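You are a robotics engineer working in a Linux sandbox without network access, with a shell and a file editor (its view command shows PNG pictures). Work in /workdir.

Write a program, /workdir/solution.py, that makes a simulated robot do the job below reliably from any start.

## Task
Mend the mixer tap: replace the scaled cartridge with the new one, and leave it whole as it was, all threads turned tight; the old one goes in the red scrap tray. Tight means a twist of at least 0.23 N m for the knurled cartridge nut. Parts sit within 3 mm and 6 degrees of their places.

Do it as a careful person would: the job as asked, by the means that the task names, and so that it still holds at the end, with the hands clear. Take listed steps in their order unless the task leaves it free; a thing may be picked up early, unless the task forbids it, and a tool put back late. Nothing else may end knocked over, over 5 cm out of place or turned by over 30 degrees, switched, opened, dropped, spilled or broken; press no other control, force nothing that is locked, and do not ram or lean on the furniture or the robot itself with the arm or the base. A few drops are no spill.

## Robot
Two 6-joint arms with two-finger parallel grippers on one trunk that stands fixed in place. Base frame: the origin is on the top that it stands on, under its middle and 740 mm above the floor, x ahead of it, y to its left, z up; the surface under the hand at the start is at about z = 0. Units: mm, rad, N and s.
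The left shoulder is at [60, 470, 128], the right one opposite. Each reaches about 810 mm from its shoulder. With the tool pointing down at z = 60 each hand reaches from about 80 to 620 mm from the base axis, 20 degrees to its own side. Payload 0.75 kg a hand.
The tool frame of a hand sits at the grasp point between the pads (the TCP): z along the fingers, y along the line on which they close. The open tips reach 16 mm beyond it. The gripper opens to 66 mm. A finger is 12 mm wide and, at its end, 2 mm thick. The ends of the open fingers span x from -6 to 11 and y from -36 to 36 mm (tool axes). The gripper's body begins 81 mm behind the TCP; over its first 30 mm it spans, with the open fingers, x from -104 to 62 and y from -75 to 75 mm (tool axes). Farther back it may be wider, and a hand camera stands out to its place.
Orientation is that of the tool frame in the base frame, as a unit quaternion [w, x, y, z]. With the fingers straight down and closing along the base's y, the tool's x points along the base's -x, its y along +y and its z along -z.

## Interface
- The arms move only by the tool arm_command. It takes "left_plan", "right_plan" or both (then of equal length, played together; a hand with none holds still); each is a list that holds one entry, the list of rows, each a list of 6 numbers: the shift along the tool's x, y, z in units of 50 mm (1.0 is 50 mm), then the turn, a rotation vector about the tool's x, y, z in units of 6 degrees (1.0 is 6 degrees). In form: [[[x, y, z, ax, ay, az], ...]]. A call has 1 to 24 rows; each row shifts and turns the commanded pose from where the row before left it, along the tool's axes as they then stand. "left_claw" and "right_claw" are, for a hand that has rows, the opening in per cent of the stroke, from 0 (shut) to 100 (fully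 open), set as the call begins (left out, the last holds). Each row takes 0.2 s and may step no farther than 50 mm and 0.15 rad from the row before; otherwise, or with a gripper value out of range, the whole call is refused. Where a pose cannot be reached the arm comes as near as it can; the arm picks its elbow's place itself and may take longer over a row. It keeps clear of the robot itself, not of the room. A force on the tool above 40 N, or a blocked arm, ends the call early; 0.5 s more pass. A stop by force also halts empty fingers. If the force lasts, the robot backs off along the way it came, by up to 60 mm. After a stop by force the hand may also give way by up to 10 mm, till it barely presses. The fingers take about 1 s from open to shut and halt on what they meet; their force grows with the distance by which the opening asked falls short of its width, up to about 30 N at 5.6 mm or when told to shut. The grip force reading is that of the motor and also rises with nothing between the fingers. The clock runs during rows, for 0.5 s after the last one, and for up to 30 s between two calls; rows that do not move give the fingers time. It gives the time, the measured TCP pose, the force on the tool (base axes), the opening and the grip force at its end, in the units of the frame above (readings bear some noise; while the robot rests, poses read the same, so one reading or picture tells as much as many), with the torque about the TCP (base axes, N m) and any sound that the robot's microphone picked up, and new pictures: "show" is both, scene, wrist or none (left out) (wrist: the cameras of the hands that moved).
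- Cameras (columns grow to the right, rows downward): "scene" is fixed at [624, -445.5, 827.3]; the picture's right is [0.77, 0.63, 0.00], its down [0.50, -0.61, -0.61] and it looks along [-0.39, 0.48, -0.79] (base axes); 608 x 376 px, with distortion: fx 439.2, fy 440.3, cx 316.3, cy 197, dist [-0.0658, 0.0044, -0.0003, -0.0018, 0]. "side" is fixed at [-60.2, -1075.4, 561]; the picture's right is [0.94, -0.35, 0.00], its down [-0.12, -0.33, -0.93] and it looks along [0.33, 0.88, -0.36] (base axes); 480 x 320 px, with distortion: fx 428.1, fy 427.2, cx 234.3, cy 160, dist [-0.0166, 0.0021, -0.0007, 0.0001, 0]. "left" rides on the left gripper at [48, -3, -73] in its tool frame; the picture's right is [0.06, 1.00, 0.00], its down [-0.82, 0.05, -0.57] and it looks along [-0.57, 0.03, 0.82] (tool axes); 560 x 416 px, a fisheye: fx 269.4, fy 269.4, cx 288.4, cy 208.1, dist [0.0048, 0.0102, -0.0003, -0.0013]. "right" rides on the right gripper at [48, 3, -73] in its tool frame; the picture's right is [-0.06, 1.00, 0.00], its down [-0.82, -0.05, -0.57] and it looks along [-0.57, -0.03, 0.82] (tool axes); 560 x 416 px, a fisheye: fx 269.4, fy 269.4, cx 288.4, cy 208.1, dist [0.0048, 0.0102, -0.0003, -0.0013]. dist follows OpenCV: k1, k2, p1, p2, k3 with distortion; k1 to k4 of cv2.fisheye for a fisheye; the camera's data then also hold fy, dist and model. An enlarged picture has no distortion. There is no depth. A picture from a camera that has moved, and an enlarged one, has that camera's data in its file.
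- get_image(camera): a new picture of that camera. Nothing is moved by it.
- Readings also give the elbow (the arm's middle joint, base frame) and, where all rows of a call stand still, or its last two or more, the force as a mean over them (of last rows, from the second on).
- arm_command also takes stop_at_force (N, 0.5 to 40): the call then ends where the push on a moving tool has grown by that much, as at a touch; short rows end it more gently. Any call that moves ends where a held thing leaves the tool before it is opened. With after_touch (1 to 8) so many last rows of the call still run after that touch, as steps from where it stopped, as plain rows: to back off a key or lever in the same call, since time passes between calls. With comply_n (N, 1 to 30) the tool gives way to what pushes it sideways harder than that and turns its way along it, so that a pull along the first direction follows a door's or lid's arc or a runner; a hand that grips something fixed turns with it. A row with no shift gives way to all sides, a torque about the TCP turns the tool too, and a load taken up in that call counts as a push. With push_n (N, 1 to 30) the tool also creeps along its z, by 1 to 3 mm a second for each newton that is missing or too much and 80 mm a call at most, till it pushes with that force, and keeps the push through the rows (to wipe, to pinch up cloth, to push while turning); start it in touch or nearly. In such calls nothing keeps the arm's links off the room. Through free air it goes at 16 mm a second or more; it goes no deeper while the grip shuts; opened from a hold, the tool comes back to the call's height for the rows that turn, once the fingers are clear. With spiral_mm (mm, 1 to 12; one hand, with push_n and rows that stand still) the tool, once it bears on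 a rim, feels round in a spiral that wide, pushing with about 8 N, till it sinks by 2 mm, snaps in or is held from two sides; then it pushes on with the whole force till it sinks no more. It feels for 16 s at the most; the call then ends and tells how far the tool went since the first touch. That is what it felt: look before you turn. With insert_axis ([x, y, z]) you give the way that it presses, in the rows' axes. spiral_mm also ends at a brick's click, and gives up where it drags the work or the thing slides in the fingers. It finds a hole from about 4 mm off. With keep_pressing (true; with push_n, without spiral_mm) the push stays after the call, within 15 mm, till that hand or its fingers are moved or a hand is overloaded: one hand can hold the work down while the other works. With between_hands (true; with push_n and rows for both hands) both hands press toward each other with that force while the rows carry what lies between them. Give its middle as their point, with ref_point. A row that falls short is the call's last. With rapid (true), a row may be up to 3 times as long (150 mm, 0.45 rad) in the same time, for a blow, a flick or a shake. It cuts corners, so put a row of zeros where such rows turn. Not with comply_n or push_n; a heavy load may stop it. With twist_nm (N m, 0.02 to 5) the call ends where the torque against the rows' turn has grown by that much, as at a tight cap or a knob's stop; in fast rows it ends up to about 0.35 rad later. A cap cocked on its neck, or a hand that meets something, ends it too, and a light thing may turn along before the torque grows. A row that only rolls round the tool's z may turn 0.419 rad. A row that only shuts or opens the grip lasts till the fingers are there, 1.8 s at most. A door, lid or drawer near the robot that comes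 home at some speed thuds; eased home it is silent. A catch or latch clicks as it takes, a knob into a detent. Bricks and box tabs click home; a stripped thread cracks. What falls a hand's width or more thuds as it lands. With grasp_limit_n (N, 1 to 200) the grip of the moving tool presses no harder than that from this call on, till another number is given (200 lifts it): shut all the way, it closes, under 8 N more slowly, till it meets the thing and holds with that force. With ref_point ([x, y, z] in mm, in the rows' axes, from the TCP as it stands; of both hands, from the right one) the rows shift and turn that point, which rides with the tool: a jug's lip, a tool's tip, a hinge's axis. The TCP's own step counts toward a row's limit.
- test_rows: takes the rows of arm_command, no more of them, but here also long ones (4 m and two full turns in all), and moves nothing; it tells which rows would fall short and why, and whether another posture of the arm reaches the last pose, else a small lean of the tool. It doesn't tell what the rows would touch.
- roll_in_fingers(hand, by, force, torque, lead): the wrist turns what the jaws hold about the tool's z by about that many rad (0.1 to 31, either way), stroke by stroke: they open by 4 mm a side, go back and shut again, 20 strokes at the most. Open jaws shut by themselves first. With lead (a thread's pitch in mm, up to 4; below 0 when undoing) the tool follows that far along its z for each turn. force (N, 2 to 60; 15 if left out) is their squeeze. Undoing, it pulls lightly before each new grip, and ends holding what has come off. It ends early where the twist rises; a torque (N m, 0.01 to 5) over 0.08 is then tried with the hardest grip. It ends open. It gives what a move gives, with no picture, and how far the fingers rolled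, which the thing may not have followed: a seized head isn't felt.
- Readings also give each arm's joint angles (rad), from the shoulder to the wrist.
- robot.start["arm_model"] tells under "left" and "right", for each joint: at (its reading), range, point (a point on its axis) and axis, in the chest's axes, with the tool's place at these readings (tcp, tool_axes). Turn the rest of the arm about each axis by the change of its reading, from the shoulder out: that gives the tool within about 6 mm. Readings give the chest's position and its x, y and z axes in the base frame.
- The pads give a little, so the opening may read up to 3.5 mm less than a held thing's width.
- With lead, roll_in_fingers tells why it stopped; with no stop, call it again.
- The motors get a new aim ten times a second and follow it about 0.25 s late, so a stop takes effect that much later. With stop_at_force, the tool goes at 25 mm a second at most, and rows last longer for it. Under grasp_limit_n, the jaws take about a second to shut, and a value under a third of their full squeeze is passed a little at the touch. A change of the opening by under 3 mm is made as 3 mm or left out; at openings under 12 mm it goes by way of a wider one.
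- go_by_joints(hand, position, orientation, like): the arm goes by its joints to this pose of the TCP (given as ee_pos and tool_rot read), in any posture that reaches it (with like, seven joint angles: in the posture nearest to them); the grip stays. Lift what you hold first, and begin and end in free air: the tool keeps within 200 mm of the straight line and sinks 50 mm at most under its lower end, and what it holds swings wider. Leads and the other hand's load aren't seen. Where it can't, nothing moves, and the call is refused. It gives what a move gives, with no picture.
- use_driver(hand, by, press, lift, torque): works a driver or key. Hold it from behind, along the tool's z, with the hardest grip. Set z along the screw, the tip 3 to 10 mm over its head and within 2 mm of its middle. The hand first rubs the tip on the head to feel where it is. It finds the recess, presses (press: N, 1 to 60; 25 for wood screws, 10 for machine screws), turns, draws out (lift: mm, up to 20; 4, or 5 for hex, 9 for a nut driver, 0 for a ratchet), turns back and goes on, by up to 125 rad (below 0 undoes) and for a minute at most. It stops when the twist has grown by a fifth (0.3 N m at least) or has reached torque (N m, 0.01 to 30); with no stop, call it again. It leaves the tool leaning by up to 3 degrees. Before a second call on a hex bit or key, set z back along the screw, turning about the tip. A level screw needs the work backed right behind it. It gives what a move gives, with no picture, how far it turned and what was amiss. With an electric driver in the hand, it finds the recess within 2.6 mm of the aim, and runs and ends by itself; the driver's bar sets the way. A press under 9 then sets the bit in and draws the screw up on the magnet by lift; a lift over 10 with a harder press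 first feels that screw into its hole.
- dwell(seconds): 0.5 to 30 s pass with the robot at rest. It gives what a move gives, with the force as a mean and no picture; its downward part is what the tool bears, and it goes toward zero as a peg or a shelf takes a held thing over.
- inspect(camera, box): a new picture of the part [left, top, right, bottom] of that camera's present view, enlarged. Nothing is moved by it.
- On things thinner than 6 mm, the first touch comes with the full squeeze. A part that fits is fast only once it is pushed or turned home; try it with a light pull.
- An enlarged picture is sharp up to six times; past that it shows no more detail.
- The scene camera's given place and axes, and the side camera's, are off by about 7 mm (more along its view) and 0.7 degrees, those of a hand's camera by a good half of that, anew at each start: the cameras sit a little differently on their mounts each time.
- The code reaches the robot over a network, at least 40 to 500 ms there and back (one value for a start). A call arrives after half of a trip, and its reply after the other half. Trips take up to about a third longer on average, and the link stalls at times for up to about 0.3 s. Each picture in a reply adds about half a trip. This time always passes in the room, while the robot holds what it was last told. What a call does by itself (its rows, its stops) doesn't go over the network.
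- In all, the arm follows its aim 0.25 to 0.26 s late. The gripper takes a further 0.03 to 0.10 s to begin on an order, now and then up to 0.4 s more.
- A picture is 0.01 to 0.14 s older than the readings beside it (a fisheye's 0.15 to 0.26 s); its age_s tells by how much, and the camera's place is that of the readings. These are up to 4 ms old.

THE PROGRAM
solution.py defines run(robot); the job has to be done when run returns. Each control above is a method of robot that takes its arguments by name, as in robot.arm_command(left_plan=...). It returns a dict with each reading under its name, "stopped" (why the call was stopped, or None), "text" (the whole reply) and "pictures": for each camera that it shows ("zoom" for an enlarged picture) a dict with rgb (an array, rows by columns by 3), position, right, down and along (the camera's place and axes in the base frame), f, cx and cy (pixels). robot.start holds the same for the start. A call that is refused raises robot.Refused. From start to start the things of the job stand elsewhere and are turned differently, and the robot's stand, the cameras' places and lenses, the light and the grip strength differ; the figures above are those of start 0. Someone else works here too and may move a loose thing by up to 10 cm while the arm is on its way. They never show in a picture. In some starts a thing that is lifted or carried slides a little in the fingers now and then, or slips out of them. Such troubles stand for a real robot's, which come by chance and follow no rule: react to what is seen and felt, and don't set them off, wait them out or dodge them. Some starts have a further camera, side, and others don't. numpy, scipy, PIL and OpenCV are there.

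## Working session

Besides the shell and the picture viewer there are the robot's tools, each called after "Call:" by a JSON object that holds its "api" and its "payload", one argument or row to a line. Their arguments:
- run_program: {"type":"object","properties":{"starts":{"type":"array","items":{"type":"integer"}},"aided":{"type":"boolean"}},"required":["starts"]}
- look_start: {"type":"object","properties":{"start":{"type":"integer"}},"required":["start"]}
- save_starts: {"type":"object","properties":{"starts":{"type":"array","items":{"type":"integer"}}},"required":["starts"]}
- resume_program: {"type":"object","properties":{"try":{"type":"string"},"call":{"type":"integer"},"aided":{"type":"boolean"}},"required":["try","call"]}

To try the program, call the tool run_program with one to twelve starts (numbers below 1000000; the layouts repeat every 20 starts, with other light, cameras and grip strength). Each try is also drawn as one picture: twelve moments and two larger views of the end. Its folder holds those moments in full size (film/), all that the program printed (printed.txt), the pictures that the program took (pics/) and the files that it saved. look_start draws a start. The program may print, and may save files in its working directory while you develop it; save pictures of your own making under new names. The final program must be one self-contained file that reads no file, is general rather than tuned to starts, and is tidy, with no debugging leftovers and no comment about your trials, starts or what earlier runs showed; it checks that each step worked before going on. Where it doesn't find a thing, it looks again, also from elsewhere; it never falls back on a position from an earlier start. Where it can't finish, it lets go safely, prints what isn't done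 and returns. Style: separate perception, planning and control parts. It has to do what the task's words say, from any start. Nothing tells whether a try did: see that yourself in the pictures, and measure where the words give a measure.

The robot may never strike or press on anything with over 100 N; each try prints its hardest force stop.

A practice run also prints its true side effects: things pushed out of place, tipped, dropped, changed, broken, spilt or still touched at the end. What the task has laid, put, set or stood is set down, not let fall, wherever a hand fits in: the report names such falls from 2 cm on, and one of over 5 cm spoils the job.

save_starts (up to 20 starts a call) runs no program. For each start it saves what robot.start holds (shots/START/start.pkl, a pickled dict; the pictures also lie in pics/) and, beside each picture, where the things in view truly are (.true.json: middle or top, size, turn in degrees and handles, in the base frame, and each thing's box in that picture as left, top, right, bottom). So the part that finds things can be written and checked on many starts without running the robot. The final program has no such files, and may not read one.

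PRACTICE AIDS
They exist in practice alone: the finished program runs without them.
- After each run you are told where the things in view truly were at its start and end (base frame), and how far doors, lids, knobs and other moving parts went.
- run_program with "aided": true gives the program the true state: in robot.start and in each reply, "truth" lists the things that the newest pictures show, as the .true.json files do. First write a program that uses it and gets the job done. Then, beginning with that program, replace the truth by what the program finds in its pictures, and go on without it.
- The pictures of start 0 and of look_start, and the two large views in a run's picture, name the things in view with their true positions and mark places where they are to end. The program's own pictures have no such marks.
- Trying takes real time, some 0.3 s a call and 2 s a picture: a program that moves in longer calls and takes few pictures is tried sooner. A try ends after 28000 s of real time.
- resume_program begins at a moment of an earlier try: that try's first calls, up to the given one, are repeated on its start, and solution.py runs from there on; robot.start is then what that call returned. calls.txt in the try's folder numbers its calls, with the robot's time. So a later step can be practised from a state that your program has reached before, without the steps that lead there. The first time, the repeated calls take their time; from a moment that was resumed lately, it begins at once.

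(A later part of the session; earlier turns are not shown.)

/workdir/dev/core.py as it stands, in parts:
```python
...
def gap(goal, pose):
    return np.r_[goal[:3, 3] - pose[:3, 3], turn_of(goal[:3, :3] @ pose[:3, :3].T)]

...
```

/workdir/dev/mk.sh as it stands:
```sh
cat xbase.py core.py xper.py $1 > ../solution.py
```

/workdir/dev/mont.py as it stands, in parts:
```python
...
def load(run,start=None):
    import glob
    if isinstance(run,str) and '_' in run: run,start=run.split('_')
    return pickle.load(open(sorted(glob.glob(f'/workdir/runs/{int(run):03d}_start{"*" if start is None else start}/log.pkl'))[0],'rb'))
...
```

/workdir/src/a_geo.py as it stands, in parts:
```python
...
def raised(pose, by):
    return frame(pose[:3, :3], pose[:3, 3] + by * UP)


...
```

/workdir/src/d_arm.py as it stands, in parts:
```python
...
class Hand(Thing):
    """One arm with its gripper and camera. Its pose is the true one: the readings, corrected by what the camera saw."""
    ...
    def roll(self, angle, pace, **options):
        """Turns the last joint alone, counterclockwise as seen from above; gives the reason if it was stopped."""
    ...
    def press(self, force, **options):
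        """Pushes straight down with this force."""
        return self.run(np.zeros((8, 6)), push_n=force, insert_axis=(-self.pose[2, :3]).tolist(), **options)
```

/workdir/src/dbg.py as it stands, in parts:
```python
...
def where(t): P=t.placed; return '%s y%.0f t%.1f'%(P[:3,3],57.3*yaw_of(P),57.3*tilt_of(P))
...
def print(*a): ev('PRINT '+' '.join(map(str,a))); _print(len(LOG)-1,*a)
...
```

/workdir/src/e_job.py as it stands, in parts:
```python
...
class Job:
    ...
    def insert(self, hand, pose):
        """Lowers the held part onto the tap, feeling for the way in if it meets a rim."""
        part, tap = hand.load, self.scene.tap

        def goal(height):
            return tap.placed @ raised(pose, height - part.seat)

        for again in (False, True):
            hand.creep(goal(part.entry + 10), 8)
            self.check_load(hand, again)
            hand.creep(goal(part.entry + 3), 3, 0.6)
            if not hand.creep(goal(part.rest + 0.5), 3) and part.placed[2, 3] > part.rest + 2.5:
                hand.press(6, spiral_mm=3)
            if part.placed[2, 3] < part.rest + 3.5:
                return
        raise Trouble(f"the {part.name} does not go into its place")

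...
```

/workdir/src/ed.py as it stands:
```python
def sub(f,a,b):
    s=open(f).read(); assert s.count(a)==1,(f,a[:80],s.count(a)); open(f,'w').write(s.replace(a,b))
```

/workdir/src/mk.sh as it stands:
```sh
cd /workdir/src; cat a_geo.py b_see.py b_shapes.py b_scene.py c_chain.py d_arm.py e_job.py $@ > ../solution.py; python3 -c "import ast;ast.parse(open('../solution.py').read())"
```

```bash
cd /workdir/src; tr -s ' ' < ../runs/056_start140/trace.txt | grep -E "measure lever|PRINT|!!|tug|locate W" | cut -c1-150 | head -70; cat b_see.py | sed -n 1,273p | grep -n "def " 
```

```text
0 locate W b 0.99/216 t 0.44/55 d[9.2 1.4 1.6 0.3 2.1 1.5] tap [-0.4 0.5] 1.0
0 locate W b 0.99/216 t 0.41/52 d[ 0. 0. 0. -0. 0. 0.] tap [-0.4 0.6] 1.1
0 locate W b 0.99/204 t 0.81/175 d[ 9.3 -7.8 1.3 0. 2.7 0.3] tap [-1.4 0.1] -1.2
0 locate W b 0.99/204 t 0.81/175 d[ 0.2 0.2 0.1 -0. 0. -0. ] tap [-1.4 0.2] -1.4
0 locate W b 0.99/216 t 0.44/55 d[-7.7 22.9 1.6 -2. -1.3 1.6] tap [-0.4 0.5] 1.0
0 locate W b 0.99/216 t 0.42/52 d[ 0. 0. 0. -0. 0. 0.] tap [-0.4 0.6] 1.1
0 locate W b 0.99/204 t 0.81/175 d[ 1.6 14.6 1.3 -1.1 0.4 0.5] tap [-1.4 0.1] -1.2
0 locate W b 0.99/204 t 0.81/174 d[ 0.2 0.2 0.1 -0. 0. -0. ] tap [-1.4 0.2] -1.4
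0 locate W b 0.99/216 t 0.44/55 d[-13.4 -40.2 1.6 3.7 -1.3 -0. ] tap [-0.4 0.5] 1.0
0 locate W b 0.99/216 t 0.42/53 d[0. 0. 0. 0. 0. 0.] tap [-0.4 0.6] 1.1
0 locate W b 0.75/133 t 0.30/44 d[-7. -8.3 0.5 2.2 -1.1 1.1] tap [-0.4 1. ] 1.9
0 locate W b 0.75/133 t 0.28/42 d[-0. -0.3 -0. 0. -0. -0. ] tap [-0.4 0.9] 2.0
0 locate W b 0.99/216 t 0.43/54 d[ 6.6 -4. 1.6 0.4 2.2 -0.3] tap [-0.4 0.5] 1.0
0 locate W b 0.99/216 t 0.42/52 d[ 0. 0. 0. -0. 0. 0.] tap [-0.4 0.6] 1.1
0 locate W b 0.99/204 t 0.81/175 d[ 5.9 -13.3 1.3 1.2 1.5 -1.6] tap [-1.4 0.1] -1.2
0 locate W b 0.99/204 t 0.81/175 d[ 0.2 0.2 0.1 -0. 0. -0. ] tap [-1.4 0.2] -1.4
2 locate W b 1.00/217 t 0.52/65 d[ 0. -0.4 0.1 -0. -0. -0. ] tap [-0.3 0.4] 0.2
5 locate W b 1.00/217 t 0.52/65 d[ 0.2 -0.2 0. 0. 0. 0. ] tap [-0.4 0.3] 0.2
12 locate W b 0.99/161 t 0.63/136 d[ 2.3 0.1 -0.3 -0.1 0. 0.3] tap [0.3 0.6] -0.3
12 measure lever 0.79 [ 0.6 0.7 144.5] y-1 t0.4 d[ 0.3 0.1 -0.5 -0.3 -0.1 -0.4]
16 measure lever 0.82 [ 0.9 0.7 144.2] y-1 t0.2 d[ 0.3 -0.1 -0.2 0.1 0.2 0.1]
22 !! heard: pop | stopped in row 4 (left hand): the force on the tool passed its limit at 40 N (the readings are from after the stop); the commanded 
22 tug(50) [ 7.8 -6.6 197.7]
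30 locate W b 0.58/28 t 0.54/36 d[ 2.7 -0.1 -0.8 -0.3 0.5 0.4] tap [-1.2 0.3] -0.5
30 locate W b 0.82/27 t 0.31/39 d[-3.9 -3.7 4.3 1.8 1.5 1.7] tap [-1.1 0.4] -0.8
30 locate W b 0.88/28 t 0.53/61 d[-1.8 -0. -0.6 0.2 -0. -0.1] tap [-0.3 0.6] -1.2
30 measure lever 0.45 [-40. 273.2 68.9] y-2 t8.0 d[0. 0. 0. 0. 0. 0.] inhand [1.6 0.2 6.1]
33 locate W b 0.84/48 t 0.54/61 d[ 0.7 -0.2 -0.4 -0. -0. 0. ] tap [-0.6 0.4] -1.4
33 measure lever 0.26 [-36.1 271. 70.4] y-3 t36.6 d[0. 0. 0. 0. 0. 0.] inhand [3.1 0.2 5.8]
33 measure lever 0.26 [-37. 271.6 69.8] y-2 t29.4 d[0. 0. 0. 0. 0. 0.] inhand [2.7 0.2 5.8]
33 measure lever 0.27 [-38. 272.2 69.2] y-2 t22.3 d[0. 0. 0. 0. 0. 0.] inhand [2.3 0.2 5.9]
33 measure lever 0.33 [-39. 272.8 68.8] y-2 t15.1 d[0. 0. 0. 0. 0. 0.] inhand [1.9 0.2 6. ]
33 measure lever 0.34 [-40.1 273.4 68.5] y-2 t8.0 d[0. 0. 0. 0. 0. 0.] inhand [1.6 0.2 6.1]
33 measure lever 0.68 [-40.1 273.9 65. ] y-1 t3.4 d[ 1.4 0.2 3.3 -0.3 -2.2 -0. ] inhand [3.1 0.3 9.4]
33 measure lever 0.25 [-42.4 274.7 68.5] y-1 t6.6 d[0. 0. 0. 0. 0. 0.] inhand [0.9 0.2 6.6]
33 measure lever 0.30 [-43.5 275.3 68.7] y-1 t13.6 d[0. 0. 0. 0. 0. 0.] inhand [0.6 0.2 6.9]
33 measure lever 0.31 [-44.5 275.9 69.1] y-1 t20.8 d[0. 0. 0. 0. 0. 0.] inhand [0.4 0.2 7.2]
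47 measure lever 0.48 [-38.1 279. 10.3] y-1 t0.9 d[0. 0. 0. 0. 0. 0.]
50 locate W b 0.38/45 t 0.00/0 d[ 0.1 -0.1 0.3 -0.1 -0.1 -0. ] tap [-0.6 0.4] -1.4
50 locate W b 0.98/55 t 0.00/0 d[-0.9 -2.3 -2.3 1.9 0.2 1.1] tap [-0.6 0.4] -1.4
50 locate W b 0.98/55 t 0.00/0 d[-0. -0. -0. 0. -0. 0.] tap [-0.6 0.4] -1.4
50 measure lever 0.79 [-42.6 276.9 10.3] y1 t0.9 d[-4.5 -2.1 0. 0. -0. 1.5]
54 locate W b 0.91/116 t 0.44/45 d[-0.4 0.3 0.3 0.2 0.1 0.2] tap [-0.6 0.4] -1.9
54 measure lever 0.74 [-43. 277.6 10.3] y-0 t0.9 d[-0.4 0.7 0. -0. 0. -0.7]
58 measure lever 0.67 [-43. 278.7 10.3] y-0 t0.9 d[0. 1.1 0. 0. 0. 0. ]
71 locate W b 0.96/141 t 0.62/55 d[ 1.6 2.5 -1.4 0.4 -0.6 0.3] tap [ 1.5 -0.1] -1.6
71 measure lever 0.69 [ 0.7 1.6 182.6] y3 t0.9 d[0.3 0.2 0.1 0. 0.6 1. ] inhand [1.9 0.1 8.3]
76 measure lever 0.73 [ 1.8 0.3 168.1] y5 t1.9 d[ 0.3 0.1 -0.3 -0. 0.2 0.1] inhand [2.1 0.1 8. ]
97 !! the left tool went since the first touch: [0.0, -3.7, -1.3]
106 measure lever 0.77 [ 3.2 0.9 147. ] y9 t0.6 d[-0.4 -0. -0. 0.1 -0.2 0.1]
106 PRINT INJECT the lever does not sit in its place 6.000441968356505 measured 11.13296950697265 overlook True
113 locate W b 1.00/224 t 0.61/195 d[-1.1 -0.2 0.9 0.6 0.6 0.2] tap [4.5 0.4] 0.1
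113 measure lever 0.72 [ 4.5 0.4 146.2] y8 t0.5 d[ 0. -0. 1.2 0.4 -0.2 8.3]
124 !! heard: snap
131 measure lever 0.85 [ 4.6 0.5 146. ] y9 t0.3 d[ 0.1 0.2 -0.1 -0.2 -0. 0.1]
131 PRINT Trouble: the lever has not snapped home in its place
136 locate W b 1.00/187 t 0.69/254 d[ 0.4 0.6 0.2 -0.1 -0.1 -0.1] tap [4.9 1. ] 0.1
136 measure lever 0.85 [ 5. 0.9 145.1] y9 t0.5 d[ 0. -0.2 -0.9 0.1 -0.2 -0. ]
140 measure lever 0.89 [ 5.2 0.6 145.1] y9 t0.5 d[ 0.2 -0.4 -0. 0.1 0.5 0.3]
146 !! heard: pop | stopped in row 3 (right hand): the force on the tool passed its limit at 40 N (the readings are from after the stop); the commande
146 tug(75) [ 13.8 8.3 191.4]
153 locate W b 0.96/118 t 0.52/132 d[-1.3 1.7 -0.2 -0.2 -0.1 -0.2] tap [5.6 1.1] 1.6
153 locate W b 0.96/118 t 0.78/223 d[-0. 0.1 -0.1 -0. 0. 0. ] tap [10. 0.7] 5.2
153 measure lever 0.46 [ 3.6 2.4 185.4] y-0 t0.5 d[0. 0. 0. 0. 0. 0.] inhand [ 3.1 0.4 10.5]
156 locate W b 0.96/118 t 0.81/231 d[-0. -0.2 0.1 0. -0. -0. ] tap [10. 0.6] 5.2
156 measure lever 0.33 [ 9.8 5.9 187.6] y1 t29.0 d[0. 0. 0. 0. 0. 0.] inhand [ 2.4 0.4 10.3]
156 measure lever 0.30 [ 8.4 5.1 186.7] y0 t21.9 d[0. 0. 0. 0. 0. 0.] inhand [ 2.5 0.4 10.4]
156 measure lever 0.35 [ 6.8 4.3 186.1] y0 t14.7 d[0. 0. 0. 0. 0. 0.] inhand [ 2.7 0.4 10.5]
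156 measure lever 0.41 [ 5.2 3.4 185.7] y0 t7.6 d[0. 0. 0. 0. 0. 0.] inhand [ 2.9 0.4 10.5]
156 measure lever 0.45 [ 3.6 2.5 185.6] y-0 t0.5 d[0. 0. 0. 0. 0. 0.] inhand [ 3.1 0.4 10.5]
10:    def __init__(self, picture):
25:    def project(self, points):
34:    def sample(self, pixels, image=None):
41:    def shows(self, pixels):
44:    def cover(self, outlines, margin):
53:def any_step(inner, outer):
57:def dark_inside(inner, outer):
61:def more_of(tint):
69:def wood_outside(inner, outer):
75:def line(start, end, pitch=1.5):
82:def loop(corners, pitch=1.5):
86:def rectangle(x0, x1, y0, y1, z, pitch=1.5):
90:def ring(radius, z, pitch=1.5, x=0.0, y=0.0):
95:def flanks(radius, z0, z1, eye):
109:    def __init__(self, cylinders=(), boxes=(), edges=(), marks=(), underside=(), walls=(), tint=any_step):
115:    def edges_from(self, eye):
121:    def hides(self, points, eye, margin):
139:    def distance(self, points):
150:    def __init__(self, name, shape, pose=np.eye(4), parent=None, sides=1):
154:    def placed(self):
157:    def attach(self, parent):
162:def visible_edges(thing, camera, things):
176:def across_and_along(pixels):
181:def search(camera, view, target, things, mover, changes, reach, most=70):
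201:def find_steps(view, pixels, reach, test):
217:def fit(camera, views, targets, things, spreads, reaches):
228:    def apply(values):
249:        def predicted(values):
```

```bash
cd /workdir/src; python3 - <<'E'
from ed import sub
sub('e_job.py','''                hand.press(6, spiral_mm=3)
''','''                hand.press(6, spiral_mm=3)
                hand.roll(gap(goal(0), part.placed)[5], 0.03, twist_nm=0.15)
''')
E
cat > x13.py <<'E'

# practice harness: every insertion stops 4 mm short, so that the spiral search runs; the search also turns the part by 5 degrees
_cr=Hand.creep
def cr(s,goal,pace,tolerance=np.inf,**k):
    if s.load and pace==3 and tolerance==np.inf: _cr(s,raised(goal,5),pace); return False
    return _cr(s,goal,pace,tolerance,**k)
Hand.creep=cr
_pr=Hand.press; RNG=np.random.default_rng(1)
def pr(s,*a,**k):
    r=_pr(s,*a,**k); s.roll(RNG.choice([-.09,.09]),.03); print('INJECT turned',s.load.name,where(s.load)); return r
Hand.press=pr
E
sh mk.sh dbg.py x13.py
```

```text
(no output)
```

Call:
{"api": "run_program", "payload": {
  "starts": [120,125,129,140],
  "aided": true
}}

```text
start 120: the program ran to its end; ended at 1470 s after 895 calls; force stops 0; side effects: none; picture: runs/057_start120/film.png
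truly, at the start (base frame, mm): new cartridge middle [387.0, 181.0, 38.0], turned 24.0 degrees; cartridge cover middle [370.0, -20.0, 124.0], turned -90.0 degrees; mixer lever middle [341.0, -20.0, 156.0], turned -90.0 degrees; mixer scrap top [305.0, -225.0, 13.0], turned -90.0 degrees; basin mixer tap middle [342.0, -20.0, 63.0], turned -90.0 degrees; red scrap tray middle [305.0, -225.0, 20.0], turned -90.0 degrees; grey work board middle [360.0, -20.0, 11.0], turned -90.0 degrees; tap leaflet middle [639.0, -6.0, 133.0], turned -90.0 degrees
truly, at the end (base frame, mm): new cartridge middle [370.0, -22.0, 130.0], turned -3.0 degrees; cartridge cover middle [370.0, -21.0, 124.0], turned -91.0 degrees; knurled cartridge nut middle [370.0, -22.0, 121.0], turned -67.0 degrees; mixer lever middle [341.0, -21.0, 156.0], turned -91.0 degrees; scaled cartridge middle [303.0, -225.0, 42.0], turned -150.0 degrees; mixer scrap top [305.0, -226.0, 13.0], turned -90.0 degrees; red scrap tray middle [305.0, -226.0, 20.0], turned -90.0 degrees
254 INJECT turned new cartridge [  1.5  -2.3 100.8] y-4 t3.9
264 Trouble: the new cartridge does not sit in its place
306 INJECT turned new cartridge [ 0.9  3.4 99.7] y5 t4.5
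328 Trouble: the nut is not where it was
374 INJECT turned nut [  1.9  -1.7 110.3] y-28 t3.3
466 Trouble: the cartridge has turned under the nut
622 INJECT turned new cartridge [  1.9   2.9 100.1] y1 t3.5
639 Trouble: the nut is not where it was
682 INJECT turned nut [  1.4  -0.4 112.5] y27 t2.7
892 The tap is mended.
calls 896 pics 153 clock 1470.0 real 2877 cpu 79

start 125: the program ran to its end; ended at 965 s after 507 calls; force stops 0; side effects: none; picture: runs/057_start125/film.png
truly, at the start (base frame, mm): new cartridge middle [262.0, 220.0, 38.0], turned -61.0 degrees; cartridge cover middle [320.0, 30.0, 124.0], turned -90.0 degrees; mixer lever middle [291.0, 30.0, 156.0], turned -90.0 degrees; mixer scrap top [255.0, -175.0, 13.0], turned -90.0 degrees; basin mixer tap middle [292.0, 30.0, 63.0], turned -90.0 degrees; red scrap tray middle [255.0, -175.0, 20.0], turned -90.0 degrees; grey work board middle [310.0, 30.0, 11.0], turned -90.0 degrees; tap leaflet middle [574.0, -16.0, 133.0], turned -87.0 degrees
truly, at the end (base frame, mm): new cartridge middle [321.0, 31.0, 130.0], turned -92.0 degrees; cartridge cover middle [321.0, 31.0, 124.0], turned -85.0 degrees; mixer lever middle [291.0, 32.0, 156.0], turned -92.0 degrees; scaled cartridge middle [255.0, -178.0, 42.0], turned -120.0 degrees; mixer scrap top [255.0, -175.0, 13.0], turned -90.0 degrees; red scrap tray middle [255.0, -175.0, 20.0], turned -90.0 degrees
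258 INJECT turned new cartridge [ 1.2 -0.5 99.3] y-4 t2.4
302 INJECT turned nut [  0.8   0.7 109.7] y91 t2.9
427 INJECT turned cover [  3.   -1.1 106.7] y4 t3.8
473 INJECT turned lever [  1.2   0.6 145. ] y6 t3.0
504 The tap is mended.
calls 508 pics 87 clock 964.5 real 1956 cpu 47

start 129: the program ran to its end; ended at 1027 s after 653 calls; force stops 0; side effects: none; picture: runs/057_start129/film.png
truly, at the start (base frame, mm): new cartridge middle [350.0, 163.0, 38.0], turned -45.0 degrees; cartridge cover middle [370.0, 30.0, 124.0], turned -90.0 degrees; mixer lever middle [341.0, 30.0, 156.0], turned -90.0 degrees; mixer scrap top [305.0, -175.0, 13.0], turned -90.0 degrees; red scrap tray middle [305.0, -175.0, 20.0], turned -90.0 degrees; basin mixer tap middle [342.0, 30.0, 63.0], turned -90.0 degrees; grey work board middle [360.0, 30.0, 11.0], turned -90.0 degrees; tap leaflet middle [626.0, 43.0, 133.0], turned -94.0 degrees
truly, at the end (base frame, mm): new cartridge middle [372.0, 30.0, 130.0], turned -92.0 degrees; cartridge cover middle [371.0, 30.0, 124.0], turned -92.0 degrees; mixer lever middle [342.0, 32.0, 156.0], turned -94.0 degrees; scaled cartridge middle [305.0, -176.0, 42.0], turned -120.0 degrees; mixer scrap top [305.0, -175.0, 13.0], turned -90.0 degrees; red scrap tray middle [305.0, -175.0, 20.0], turned -90.0 degrees; basin mixer tap middle [343.0, 30.0, 63.0], turned -90.0 degrees
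277 INJECT turned new cartridge [  2.   -2.9 100. ] y-4 t3.5
320 INJECT turned nut [  1.8  -0.5 111.2] y-84 t2.8
415 Trouble: the cover is not where it was
464 INJECT turned cover [  3.9  -1.8 104.9] y5 t3.4
473 Trouble: the cover does not sit in its place
528 INJECT turned cover [  4.5  -2.6 105.3] y2 t4.5
574 INJECT turned lever [  1.3   0.1 145.5] y-2 t3.4
583 Trouble: the lever does not sit in its place
621 INJECT turned lever [  4.   -0.5 144.6] y-6 t2.4
650 The tap is mended.
calls 654 pics 105 clock 1027.0 real 2163 cpu 60

start 140: the program ran to its end; ended at 1004 s after 619 calls; force stops 2, the hardest at 40 N; side effects: none; picture: runs/057_start140/film.png
truly, at the start (base frame, mm): new cartridge middle [387.0, 181.0, 38.0], turned 24.0 degrees; cartridge cover middle [370.0, -20.0, 124.0], turned -90.0 degrees; mixer lever middle [341.0, -20.0, 156.0], turned -90.0 degrees; mixer scrap top [305.0, -225.0, 13.0], turned -90.0 degrees; basin mixer tap middle [342.0, -20.0, 63.0], turned -90.0 degrees; red scrap tray middle [305.0, -225.0, 20.0], turned -90.0 degrees; grey work board middle [360.0, -20.0, 11.0], turned -90.0 degrees; tap leaflet middle [639.0, -6.0, 133.0], turned -90.0 degrees
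truly, at the end (base frame, mm): new cartridge middle [374.0, -21.0, 130.0], turned -5.0 degrees; cartridge cover middle [374.0, -22.0, 124.0], turned -94.0 degrees; knurled cartridge nut middle [373.0, -22.0, 121.0], turned 44.0 degrees; mixer lever middle [344.0, -20.0, 156.0], turned -94.0 degrees; scaled cartridge middle [302.0, -225.0, 42.0], turned -150.0 degrees; mixer scrap top [305.0, -226.0, 13.0], turned -90.0 degrees; red scrap tray middle [305.0, -226.0, 20.0], turned -90.0 degrees
47 Trouble: the lever is not where it was put
58 Trouble: the cover has moved
208 Trouble: the nut is not where it was put
291 INJECT turned new cartridge [  3.5  -1.3 101.1] y-8 t4.3
334 INJECT turned nut [  4.2  -3.4 110.8] y-60 t2.6
466 INJECT turned cover [  6.3   0.8 104.5] y3 t1.5
510 INJECT turned lever [  4.8  -2.7 144.9] y2 t2.4
544 Trouble: the lever has not snapped home in its place
583 INJECT turned lever [  4.7  -0.6 144. ] y-7 t3.5
616 The tap is mended.
calls 620 pics 107 clock 1003.6 real 2012 cpu 72
```

```bash
cd /workdir/runs; for s in 120 125 129 140; do echo == $s; tr -s ' ' < 057_start$s/trace.txt | grep -v locate | grep -A12 -E "INJECT turned (new|lever|cover)" | grep -E "INJECT|roll|!!|measure|Trouble" | cut -c1-130; done
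```

```text
== 120
254 PRINT INJECT turned new cartridge [ 1.5 -2.3 100.8] y-4 t3.9
255 roll(0.0632,0.03) q6 -0.787 Tz 0.16 at [ -0.9 2.7 158.9]
264 measure new cartridge 0.86 [ 0.5 -0.6 101.4] y-7 t1.1 d[-0.7 1.2 0.7 1.6 1.3 -4.4]
264 PRINT Trouble: the new cartridge does not sit in its place
306 PRINT INJECT turned new cartridge [ 0.9 3.4 99.7] y5 t4.5
307 roll(-0.0986,0.03) q6 -0.740 Tz 0.01 at [ 0.9 -0.4 162.6]
308 !! right hand out of reach, approached as far as the arm can: row 1 (row 1: the arm can't take that pose from this posture; sh
316 measure new cartridge 0.68 [ 0.9 2.1 101.3] y-4 t2.9 d[-0.4 -1.2 1.6 -1.3 0.1 -5.5]
320 measure nut 0.70 [-101. 139.9 9.3] y30 t3.0 d[ 0.2 -0.4 0. 0. 0. -0. ]
622 PRINT INJECT turned new cartridge [ 1.9 2.9 100.1] y1 t3.5
623 roll(-0.0201,0.03) q6 -0.732 Tz 0.09 at [ 0.3 1.2 157. ]
632 measure new cartridge 0.76 [ 1.1 0.5 101.4] y-2 t1.9 d[-0.9 -2.3 1.2 -1.5 0.8 -2.4]
639 measure nut 0.49 [-99.9 141.2 9.8] y30 t3.6 d[0. 0. 0. 0. 0. 0.]
639 PRINT Trouble: the nut is not where it was
== 125
258 PRINT INJECT turned new cartridge [ 1.2 -0.5 99.3] y-4 t2.4
259 roll(0.0762,0.03) q6 -0.594 Tz -0.08 at [ -0.6 -0.1 158.8]
268 measure new cartridge 0.81 [ 1.3 -0.4 100.7] y3 t1.0 d[ 0.2 -0.2 1.4 1. 0.6 4.1]
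273 measure nut 0.75 [-101. 120.3 9.5] y0 t0.3 d[-0.1 0.3 0. 0. -0. 0. ]
427 PRINT INJECT turned cover [ 3. -1.1 106.7] y4 t3.8
428 roll(-0.0546,0.03) q6 0.035 Tz 0.06 at [ 2. -0.4 137.8]
437 measure cover 0.73 [ 1.9 0.3 106.6] y2 t0.9 d[-0.7 1. 0.1 2.4 1.3 0. ]
442 measure lever 0.82 [ 60. 258.7 8. ] y0 t0.3 d[ 0.1 -0.2 0. 0. -0. 0.2]
473 PRINT INJECT turned lever [ 1.2 0.6 145. ] y6 t3.0
474 roll(-0.0951,0.03) q6 0.573 Tz 0.01 at [ 2.2 0.7 168.1]
481 measure lever 0.88 [ 0.8 1.4 145.8] y-2 t0.7 d[-0.1 0.5 0.9 2. 0.7 -3.6]
485 measure lever 0.79 [ 0.8 0.5 146. ] y-3 t0.3 d[ 0.4 0. 1. 0.2 -0.3 -0.7]
== 129
277 PRINT INJECT turned new cartridge [ 2. -2.9 100. ] y-4 t3.5
278 roll(0.0571,0.03) q6 -0.836 Tz -0.07 at [ -1. -1. 158.2]
286 measure new cartridge 0.91 [ 1. -0.9 101.2] y-2 t0.7 d[-0.9 1.6 1.2 1.3 2.4 -0.6]
291 measure nut 0.76 [-61.3 279.4 9.6] y0 t0.4 d[-0.3 -0.4 0. -0. 0. 0. ]
464 PRINT INJECT turned cover [ 3.9 -1.8 104.9] y5 t3.4
465 roll(-0.0845,0.03) q6 -0.222 Tz -0.02 at [ 2.6 -0.7 133.7]
473 measure cover 0.69 [ 3.1 -0.6 105.6] y1 t1.9 d[-0.4 0.9 0.9 1.5 0.4 0. ]
473 PRINT Trouble: the cover does not sit in its place
528 PRINT INJECT turned cover [ 4.5 -2.6 105.3] y2 t4.5
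529 roll(-0.0446,0.03) q6 0.409 Tz 0.00 at [ 3.7 -1.2 137.3]
536 measure cover 0.79 [ 3. -1.8 106.1] y1 t2.8 d[-1.3 0.7 0.7 1.7 0.3 0. ]
541 measure lever 0.81 [ 59.4 218.4 8.4] y-1 t0.6 d[ 0.6 -0.6 0. -0. 0. -0.8]
574 PRINT INJECT turned lever [ 1.3 0.1 145.5] y-2 t3.4
575 roll(0.0234,0.03) q6 0.336 Tz -0.05 at [ 3. -1.8 165.6]
583 measure lever 0.68 [ 0.4 1.3 149. ] y-2 t2.6 d[-0.9 1.3 3.6 -0.3 -0.9 -1.2]
583 PRINT Trouble: the lever does not sit in its place
621 PRINT INJECT turned lever [ 4. -0.5 144.6] y-6 t2.4
622 roll(0.106,0.03) q6 0.343 Tz -0.04 at [ 4.6 -1.3 168.9]
630 measure lever 0.81 [ 2.7 0.3 145.9] y-3 t0.1 d[-1.1 0.5 1.3 -1.7 -0.7 -2.1]
634 measure lever 0.83 [ 1.6 0.9 146. ] y-3 t0.4 d[ 0.6 -0.2 1. -0.3 -0.2 0.3]
== 140
291 PRINT INJECT turned new cartridge [ 3.5 -1.3 101.1] y-8 t4.3
292 roll(0.101,0.03) q6 -0.722 Tz -0.06 at [ 1.3 1.8 160.2]
300 measure new cartridge 0.92 [ 3.9 -0.2 101. ] y-1 t1.1 d[0.1 0.4 0.4 1.2 1.7 3.1]
305 measure nut 0.76 [-101.4 141.9 9. ] y-0 t0.0 d[-0.3 0.1 0. 0. 0. 0. ]
466 PRINT INJECT turned cover [ 6.3 0.8 104.5] y3 t1.5
467 !! stopped in row 4 (right hand): the torque grew by the amount asked; the commanded pose is now the measured one
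467 roll(-0.0902,0.03) q6 0.453 Tz -0.01 at [ 7. 0.8 135. ]
474 measure cover 0.87 [ 3.7 -0.6 107. ] y2 t0.0 d[-2.6 -1.5 2.2 -1.3 0.9 -0. ]
481 measure lever 0.77 [-44.7 274.5 9. ] y5 t0.0 d[-0.3 -0.9 0. 0. 0. -0.5]
510 PRINT INJECT turned lever [ 4.8 -2.7 144.9] y2 t2.4
511 roll(-0.0792,0.03) q6 0.625 Tz -0.04 at [ 3.1 -1.7 166.7]
518 measure lever 0.84 [ 3.9 -2.3 145.6] y-6 t0.5 d[-0.8 0.2 1. 1.3 0.6 -4.7]
525 measure tap 0.52 [ 6.4 -0. 0. ] y-8 t0.0 d[ 1.6 0. 0. 0. 0. -0.7]
525 measure tap 0.30 [8.9 4.1 0. ] y-13 t0.0 d[0. 0. 0. 0. 0. 0.]
583 PRINT INJECT turned lever [ 4.7 -0.6 144. ] y-7 t3.5
584 roll(0.0759,0.03) q6 0.583 Tz -0.04 at [ 4.6 -1.5 167. ]
592 measure lever 0.90 [ 3.5 -1.7 145.4] y-3 t1.1 d[-0.7 -1. 1.5 -1.9 0.1 0.1]
596 measure lever 0.85 [ 3.9 -1. 145.8] y-3 t0.5 d[ 0.4 0.3 0.8 0.3 -0.4 -0.1]
```

```bash
cd /workdir/src; grep -n -A12 "^def resting" c_chain.py; tr -s ' ' < ../runs/055_start140/trace.txt | grep -E "measure nut|recognise|PRINT" | awk '$1>=165 && $1<=300' | cut -c1-130; echo; tr -s ' ' < ../runs/057_start120/trace.txt | grep -E "measure nut|recognise|PRINT" | awk '$1>=165 && $1<=345' | cut -c1-130; echo; tr -s ' ' < ../runs/057_start140/trace.txt | grep -E "measure (nut|lever|cover)|recognise|PRINT" | awk '$1>=25 && $1<=60 || $1>=185 && $1<=215' | cut -c1-130
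```

```text
102:def resting(part):
103-    """The part's pose for gripping: without a slight tilt, likely a fault of measuring, or a roll as it lies."""
104-    pose = part.placed
105-    if abs(pose[2, 2]) < 0.7 and part.sides > 1:
106-        return pose @ upright((0, 0, 0), np.arctan2(-pose[2, 1], -pose[2, 0]))
107-    return upright(pose[:3, 3], yaw_of(pose)) if tilt_of(pose) < 0.12 else pose
108-
109-
110-def lift_from(part, holder, scene):
111-    """How far the part is raised from the holder, and how far over it a hand begins its approach."""
112-    return max(40.0, part.clear + 12 - part.seat) if holder is scene.tap else HOVER
113-
114-
169 measure nut 0.26 [-101.1 142.5 59.6] y30 t0.1 d[0. 0. 0. 0. 0. 0.] inhand [3.4 0.9 8.2]
172 measure nut 0.41 [-101.3 149.5 61.4] y30 t28.9 d[0. 0. 0. 0. 0. 0.] inhand [3.8 0.9 8.5]
172 measure nut 0.32 [-101.3 147.8 60.6] y30 t21.7 d[0. 0. 0. 0. 0. 0.] inhand [3.7 0.9 8.4]
172 measure nut 0.51 [-100.7 143.7 50.7] y30 t8.5 d[ 5.8 -0.7 7.8 0.1 6. 0. ] inhand [ 7.8 0.2 16.4]
172 measure nut 0.83 [-100.8 142.5 51.4] y30 t2.4 d[ 4.9 -0.7 7.1 -0.3 4.9 0. ] inhand [ 7.1 0.2 15.8]
172 measure nut 0.84 [-100.8 142.4 51.4] y30 t2.3 d[ 3.2 -0.6 7.8 -0.3 -2.1 -0. ] inhand [ 7.1 0.2 15.8]
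172 measure nut 0.40 [-101.3 140.4 60.1] y30 t7.0 d[0. 0. 0. 0. 0. 0.] inhand [3.3 0.9 8.1]
172 measure nut 0.35 [-101.3 138.6 60.5] y30 t14.1 d[0. 0. 0. 0. 0. 0.] inhand [3.2 0.9 8.1]
172 measure nut 0.46 [-101.3 136.8 61.1] y30 t21.3 d[0. 0. 0. 0. 0. 0.] inhand [3.1 0.9 8.1]
172 measure nut 0.47 [-101.2 135.2 62. ] y30 t28.4 d[0. 0. 0. 0. 0. 0.] inhand [3. 0.9 8.1]
185 measure nut 0.54 [-100.1 139.9 9.5] y30 t4.0 d[ 0. 0.9 0. 0. 0. -0. ]
271 measure nut 0.50 [-100.9 143.4 9.5] y30 t4.0 d[-0.8 3.5 0. -0. -0. 0. ]
276 measure nut 0.40 [-100.9 143.4 9.5] y30 t4.0 d[0. 0. 0. 0. 0. 0.]
279 measure nut 0.39 [-100.9 143.4 9.5] y30 t4.0 d[0. 0. 0. 0. 0. 0.]
279 PRINT Trouble: the nut is not where it was
289 measure nut 0.84 [-100.3 139.9 9. ] y-0 t0.0 d[ 0.7 0.9 0. 0. 0. -0. ]
289 measure nut 0.34 [-92.4 140.1 29. ] y-166 t90.0 d[0. 0. 0. 0. 0. 0.]
289 measure nut 0.23 [-92.8 141.4 29. ] y-160 t90.0 d[0. 0. 0. 0. 0. 0.]
289 measure nut 0.28 [-98. 132.3 29. ] y103 t90.0 d[0. 0. 0. 0. 0. 0.]
289 measure nut 0.50 [-99.9 139.2 35. ] y0 t180.0 d[-0.9 0.2 0. 0. 0. 0. ]
289 recognise(camera,nut) [-93. 129. 25.] True
294 measure nut 0.75 [-100.1 139.6 9. ] y-0 t0.0 d[ 0.1 -0.3 0. 0. 0. -0. ]
298 measure nut 0.85 [-99.8 139.6 9. ] y-0 t0.0 d[ 0.3 -0.1 0. 0. 0. -0. ]

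176 measure nut 0.57 [-101.3 140.3 9.3] y30 t3.0 d[ 0.1 0.8 0. -0. 0. -0. ]
254 PRINT INJECT turned new cartridge [ 1.5 -2.3 100.8] y-4 t3.9
264 PRINT Trouble: the new cartridge does not sit in its place
306 PRINT INJECT turned new cartridge [ 0.9 3.4 99.7] y5 t4.5
320 measure nut 0.70 [-101. 139.9 9.3] y30 t3.0 d[ 0.2 -0.4 0. 0. 0. -0. ]
325 measure nut 0.47 [-101. 139.9 9.3] y30 t3.0 d[0. 0. 0. 0. 0. 0.]
328 measure nut 0.48 [-101. 139.9 9.3] y30 t3.0 d[0. 0. 0. 0. 0. 0.]
328 PRINT Trouble: the nut is not where it was
340 measure nut 0.79 [-101.4 140.4 9. ] y-0 t0.0 d[-0.4 -0.6 0. 0. 0. -0. ]
340 measure nut 0.38 [-94.4 142.1 29. ] y-166 t90.0 d[0. 0. 0. 0. 0. 0.]
340 measure nut 0.38 [-94.1 140.8 29. ] y-172 t90.0 d[0. 0. 0. 0. 0. 0.]
340 measure nut 0.25 [-99.3 132.1 29. ] y97 t90.0 d[0. 0. 0. 0. 0. 0.]
340 measure nut 0.51 [-101. 140. 35.] y0 t180.0 d[-0. 1. 0. 0. 0. 0.]
340 recognise(camera,nut) [-105. 129. 25.] True
344 measure nut 0.78 [-101.9 142. 9. ] y-0 t0.0 d[-0.5 1.5 0. 0. 0. -0. ]

32 measure lever 0.62 [-40.8 282. 54.8] y-4 t10.3 d[ 2.3 -0. 2.1 0.3 3.4 2.9] inhand [2.1 0.1 8.3]
44 measure lever 0.31 [-39.4 280.2 7.8] y0 t1.0 d[0. 0. 0. 0. 0. 0.]
47 measure lever 0.43 [-39.4 280.2 7.8] y0 t1.0 d[0. 0. 0. 0. 0. 0.]
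47 PRINT Trouble: the lever is not where it was put
52 measure lever 0.79 [-44.4 275.3 9. ] y5 t0.0 d[-0.2 0.4 0. 0. 0. -0.5]
52 measure lever 0.79 [-44.4 275.3 9. ] y5 t0.0 d[-0.4 1.3 0. 0. 0. 5.2]
52 measure lever 0.79 [-44.4 275.3 9. ] y5 t0.0 d[ 0.2 -0.4 0. 0. 0. -6.2]
52 measure lever 0.29 [-60. 309.6 29. ] y-7 t90.0 d[0. 0. 0. 0. 0. 0.]
52 measure lever 0.26 [-44.3 267.8 29. ] y16 t90.0 d[0. 0. 0. 0. 0. 0.]
52 measure lever 0.24 [-48.5 269.6 29. ] y5 t90.0 d[0. 0. 0. 0. 0. 0.]
52 measure lever 0.28 [-101.3 308. 29. ] y-170 t90.0 d[0. 0. 0. 0. 0. 0.]
52 measure lever 0.29 [-47.2 295.2 29. ] y13 t90.0 d[0. 0. 0. 0. 0. 0.]
52 measure lever 0.32 [-38. 292.4 29. ] y7 t90.0 d[0. 0. 0. 0. 0. 0.]
52 measure lever 0.59 [-43.2 274.1 31. ] y0 t180.0 d[ 0.9 -0.8 0. 0. -0. -0.6]
52 measure lever 0.59 [-42.7 273.4 31. ] y0 t180.0 d[-0.7 1.4 0. 0. 0. 5. ]
52 measure lever 0.56 [-44.3 275.4 31. ] y7 t180.0 d[ 6.3 -4.3 0. -0. -0. -4.9]
52 recognise(camera,lever) [-51. 288. 25.] True
58 measure cover 0.81 [ 4.1 -1.1 107.4] y-2 t0.8 d[ 0.1 -1.2 0.4 -0.7 -0.3 0. ]
58 PRINT Trouble: the cover has moved
191 measure nut 0.84 [-97.3 140. 59.6] y30 t0.2 d[-0.3 -0.5 0. 0.1 -0.1 -0. ] inhand [3.4 0.2 8.3]
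205 measure nut 0.46 [-100.6 140.3 9.9] y30 t3.6 d[0. 0. 0. 0. 0. 0.]
208 measure nut 0.49 [-100.6 140.3 9.9] y30 t3.6 d[0. 0. 0. 0. 0. 0.]
208 PRINT Trouble: the nut is not where it was put
```

```bash
cd /workdir/src; cat c_chain.py | sed -n 60,242p
```

```text
        joints, cost = None, 0.0
        for pose in poses:
            joints, miss = self.solve(pose, joints)
            cost += 20 * miss + 30 * max(0, 0.85 - joints[2]) + 40 * max(0, abs(joints[5]) - 2.6) + 0.2 * abs(joints[5])
        return cost


# The tool's pose in a part's frame, and the part's width between the pads.
Grip = namedtuple("Grip", "pose width")

PADS = np.array([3.0, 0.0, 9.0])
LEANS, ALL_LEANS = np.radians([0, 7, 14, 21, 28]), np.radians(np.arange(-177, 180, 6))
HOVER, ROOM = 55.0, 15.0
GRIPPER = np.concatenate([grid(np.linspace(-104, 62, 9), np.linspace(-75, 75, 8), [-81, -111]),
                          grid(steps(22, 22) + 50, steps(22, 22), -62),
                          grid(steps(45, 45), steps(45, 45), [-140, -180, -220])])[:, :3]
JAW = np.concatenate([grid(np.linspace(x0, x1, 3), np.linspace(y0, y1, 3), z)[:, :3] for x0, x1, y0, y1, z in
                      [*np.linspace((-2, 10, 0, 3, 16), (-20, 19, 5, 25, -34), 5),
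                       (-24, 24, 6, 38, -45), (-27, 29, 7, 50, -55)]])


def hand_points(opening):
    """Points on the outside of a hand, in its tool frame."""
    jaw = JAW + [0, opening / 2, 0]
    return np.concatenate([GRIPPER, jaw, jaw * [1, -1, 1]])


def opening_for(width):
    return min(66.0, width + 25)


def grip_on(hold, heading, lean, pads=PADS):
    return Grip(hold.pose @ pointing_down((0, 0, 0), heading, lean) @ frame(position=-pads), hold.width)


def grips_on(part, pose):
    """The grips worth trying on the part at this pose."""
    holds, leans = (part.holds[:1], LEANS) if pose[2, 2] > 0.7 else (part.holds, ALL_LEANS)
    return [grip_on(hold, heading, lean) for hold in holds for lean in leans
            for heading in (hold.headings if abs(pose[2, 2]) > 0.7 else ENDWISE)]


def resting(part):
    """The part's pose for gripping: without a slight tilt, likely a fault of measuring, or a roll as it lies."""
    pose = part.placed
    if abs(pose[2, 2]) < 0.7 and part.sides > 1:
        return pose @ upright((0, 0, 0), np.arctan2(-pose[2, 1], -pose[2, 0]))
    return upright(pose[:3, 3], yaw_of(pose)) if tilt_of(pose) < 0.12 else pose


def lift_from(part, holder, scene):
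    """How far the part is raised from the holder, and how far over it a hand begins its approach."""
    return max(40.0, part.clear + 12 - part.seat) if holder is scene.tap else HOVER


def clearance(points, things):
    return min((thing.shape.distance(carry(inverse(thing.placed), points)).min() for thing in things), default=np.inf)


def stance_cost(scene, hand, part, holder, pose, grip):
    """A cost for having the hand at this grip with the part at the pose."""
    tool = pose @ grip.pose
    body = carry(tool, GRIPPER)
    if tool[2, 2] > 0 or body[:, 2].min() < BOARD_TOP + 6:
        return np.inf
    others = [thing for thing in scene.things
              if thing is not part and not (holder is scene.tap and scene.tap in (thing, thing.parent))]
    points, lift = carry(tool, hand_points(opening_for(grip.width))), lift_from(part, holder, scene)
    if clearance(points + lift * UP, others) < 6:
        return np.inf
    room = min(clearance(points + rise * UP, others) for rise in (0, lift / 3, 2 * lift / 3))
    crowding = 3 * max(0.0, ROOM - room) + 20 * max(0.0, 3 - room)
    floor = scene.floor(pose[:3, 3] * [1, 1, 0])
    lowness = max(0.0, BOARD_TOP + 20 - body[:, 2].min()) + 20 * max(0.0, floor - 1 - points[:, 2].min())
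    astride_edge = 50 * (len({scene.floor(tip) for tip in points[points[:, 2] < BOARD_TOP + 4]}) > 1)
    toward_leaflet = max(0.0, (body[:, 0] - 130 - 0.4 * body[:, 2]).max())
    return crowding + lowness + astride_edge + toward_leaflet + hand.chain.strain([raised(tool, lift), tool])


def plan_place(scene, hand, part, grip, places):
    """The cheapest of the places, each a holder and a pose in its frame, for this grip; with its cost."""
    costs = [stance_cost(scene, hand, part, holder, holder.placed @ pose, grip) for holder, pose in places]
    return min(zip(costs, places), key=lambda option: option[0], default=(np.inf, None))


def plan_grip(scene, hands, part, pose, places, limit=200.0):
    """The hand and the grip with which the part is best taken from the pose to one of the places, if there is one."""
    options = []
    for hand, grip in itertools.product(hands, grips_on(part, pose)):
        tool = pose @ grip.pose
        cost = 12 * (np.pi - tilt_of(tool)) + hand.parked + stance_cost(scene, hand, part, part.parent, pose, grip)
        for failed in part.failed_grips:
            cost += 40 * max(0, 1 - np.linalg.norm(gap(tool, failed) / np.repeat([30, 0.6], 3)))
        options.append((cost, hand, grip))
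    best = (limit, None)
    for cost, hand, grip in sorted(options, key=lambda option: option[0]):
        if cost < best[0]:
            best = min(best, (cost + plan_place(scene, hand, part, grip, places)[0], (hand, grip)), key=lambda b: b[0])
    return best[1]


def plan_spots(scene, hands, part, stances, room=65):
    """Free places on the board for the part in these stances, one for each hand that has a good one in easy reach."""
    others, options = [thing for thing in scene.things if thing is not part], []
    spots = grid(steps(100, 20), steps(300, 20), BOARD_TOP)[:, :3]
    from_tap = np.linalg.norm(spots[:, :2] - scene.tap.pose[:2, 3], axis=1)
    costs = 0.02 * np.abs(spots[:, 1]) + (90 + room - from_tap).clip(0)
    for i, spot in enumerate(spots):
        points = part.footprint + spot
        beyond = np.maximum(np.abs(points[:, 0] + 15) - 110, np.abs(points[:, 1]) - 305).max()
        costs[i] += 2 * max(0, beyond) + 0.02 * max(0, room - clearance(points + 17 * UP, others)) ** 2
    for hand in hands:
        reach = np.linalg.norm(spots[:, :2] - hand.chain.points[0, :2], axis=1)
        total = costs + 0.3 * (np.abs(reach - 370) - 110).clip(0)
        options.append((total.min(), spots[total.argmin()]))
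    best = min(cost for cost, _ in options)
    return [(scene.board, upright(spot) @ stance) for cost, spot in options if cost < best + 20 for stance in stances]


def turned(stances, yaws=AROUND):
    return [upright((0, 0, 0), yaw) @ stance for stance in stances for yaw in yaws]


def plan_stand_up(scene, hands, part, limit):
    """The places to take a fallen part to next: upright if the cost limit allows, else in a stance on the way there."""
    def spots(stances):
        return [place for hand in hands for place in plan_spots(scene, [hand], part, turned(stances), 110)]

    def feasible(pose, places, limit):
        return plan_grip(scene, hands, part, pose, places, limit) is not None

    places, pose = spots(part.righted), resting(part)
    if feasible(pose, places, limit):
        return places
    inverted = pose[2, 2] < -0.7
    stances = part.inverted if inverted and part is scene.lever else part.lying
    easy = [(holder, between) for holder, between in spots(stances) if feasible(between, places, limit - 25)]
    if not inverted or part is scene.lever:
        return easy
    places = [(holder, lying @ upright((0, 0, 0), roll)) for holder, lying in easy for roll in AROUND[:6]]
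    if feasible(pose, places, limit):
        return places
    return [(holder, between) for holder, between in spots(part.inverted)
            if not easy or min(np.hypot(*gap(between, lying)[:2]) for _, lying in easy) < part.height]


def plan_view(hand, point, height=200):
    """A pose within easy reach from which the hand's camera has a free view of the point on the table."""
    shoulder = hand.chain.points[0, :2]
    way = point[:2] - shoulder
    reach = np.clip(np.linalg.norm(way), 330, 520)
    lean = np.arctan2(np.linalg.norm(way) - reach, height).clip(-0.4, 0.6)
    return pointing_down([*(shoulder + reach * unit(way)), height], np.arctan2(way[1], way[0]), lean)


def plan_path(scene, hand, goal):
    """Joint angles, a short step apart, that take the hand to the goal over the things in its way."""
    start, (end, miss) = hand.joints, hand.chain.solve(goal)
    if miss > 8:
        raise Trouble(f"the {hand.name} cannot reach its goal")
    points, others = hand.outline(), [thing for thing in scene.things if thing is not hand.load]

    def room(path):
        swept = np.concatenate([carry(hand.chain.forward(joints)[0], points) for joints in path])
        return min(clearance(swept, others), swept[:, 2].min() - BOARD_TOP)

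    least, options = min(4, room([start]) - 1), []
    needed = max(least, min(ROOM, room([start]) - 1, room([end]) - 1))
    for height in (0, max(hand.pose[2, 3], goal[2, 3]), 160, 190, 215, 240):
        lifted = [hand.chain.solve(raised(pose, max(0, height - pose[2, 3])), joints)[0]
                  for pose, joints in ((hand.pose, start), (goal, end))]
        corners, path = [start, *lifted, end], []
        for a, b in zip(corners, corners[1:]):
            length = np.abs(b - a) @ [450, 450, 350, 180, 180, 0]
            count = int(np.ceil(max(length / 25, np.abs(b - a).sum() / 0.11) - 0.05))
            path += list(np.linspace(a, b, count + 1)[1:])
        options.append((room(path + [end]), path))
        if options[-1][0] >= needed:
            return path
    best, path = max(options, key=lambda option: option[0])
    if best < least:
        raise Trouble(f"the {hand.name} has no free way to its goal")
    return path
```

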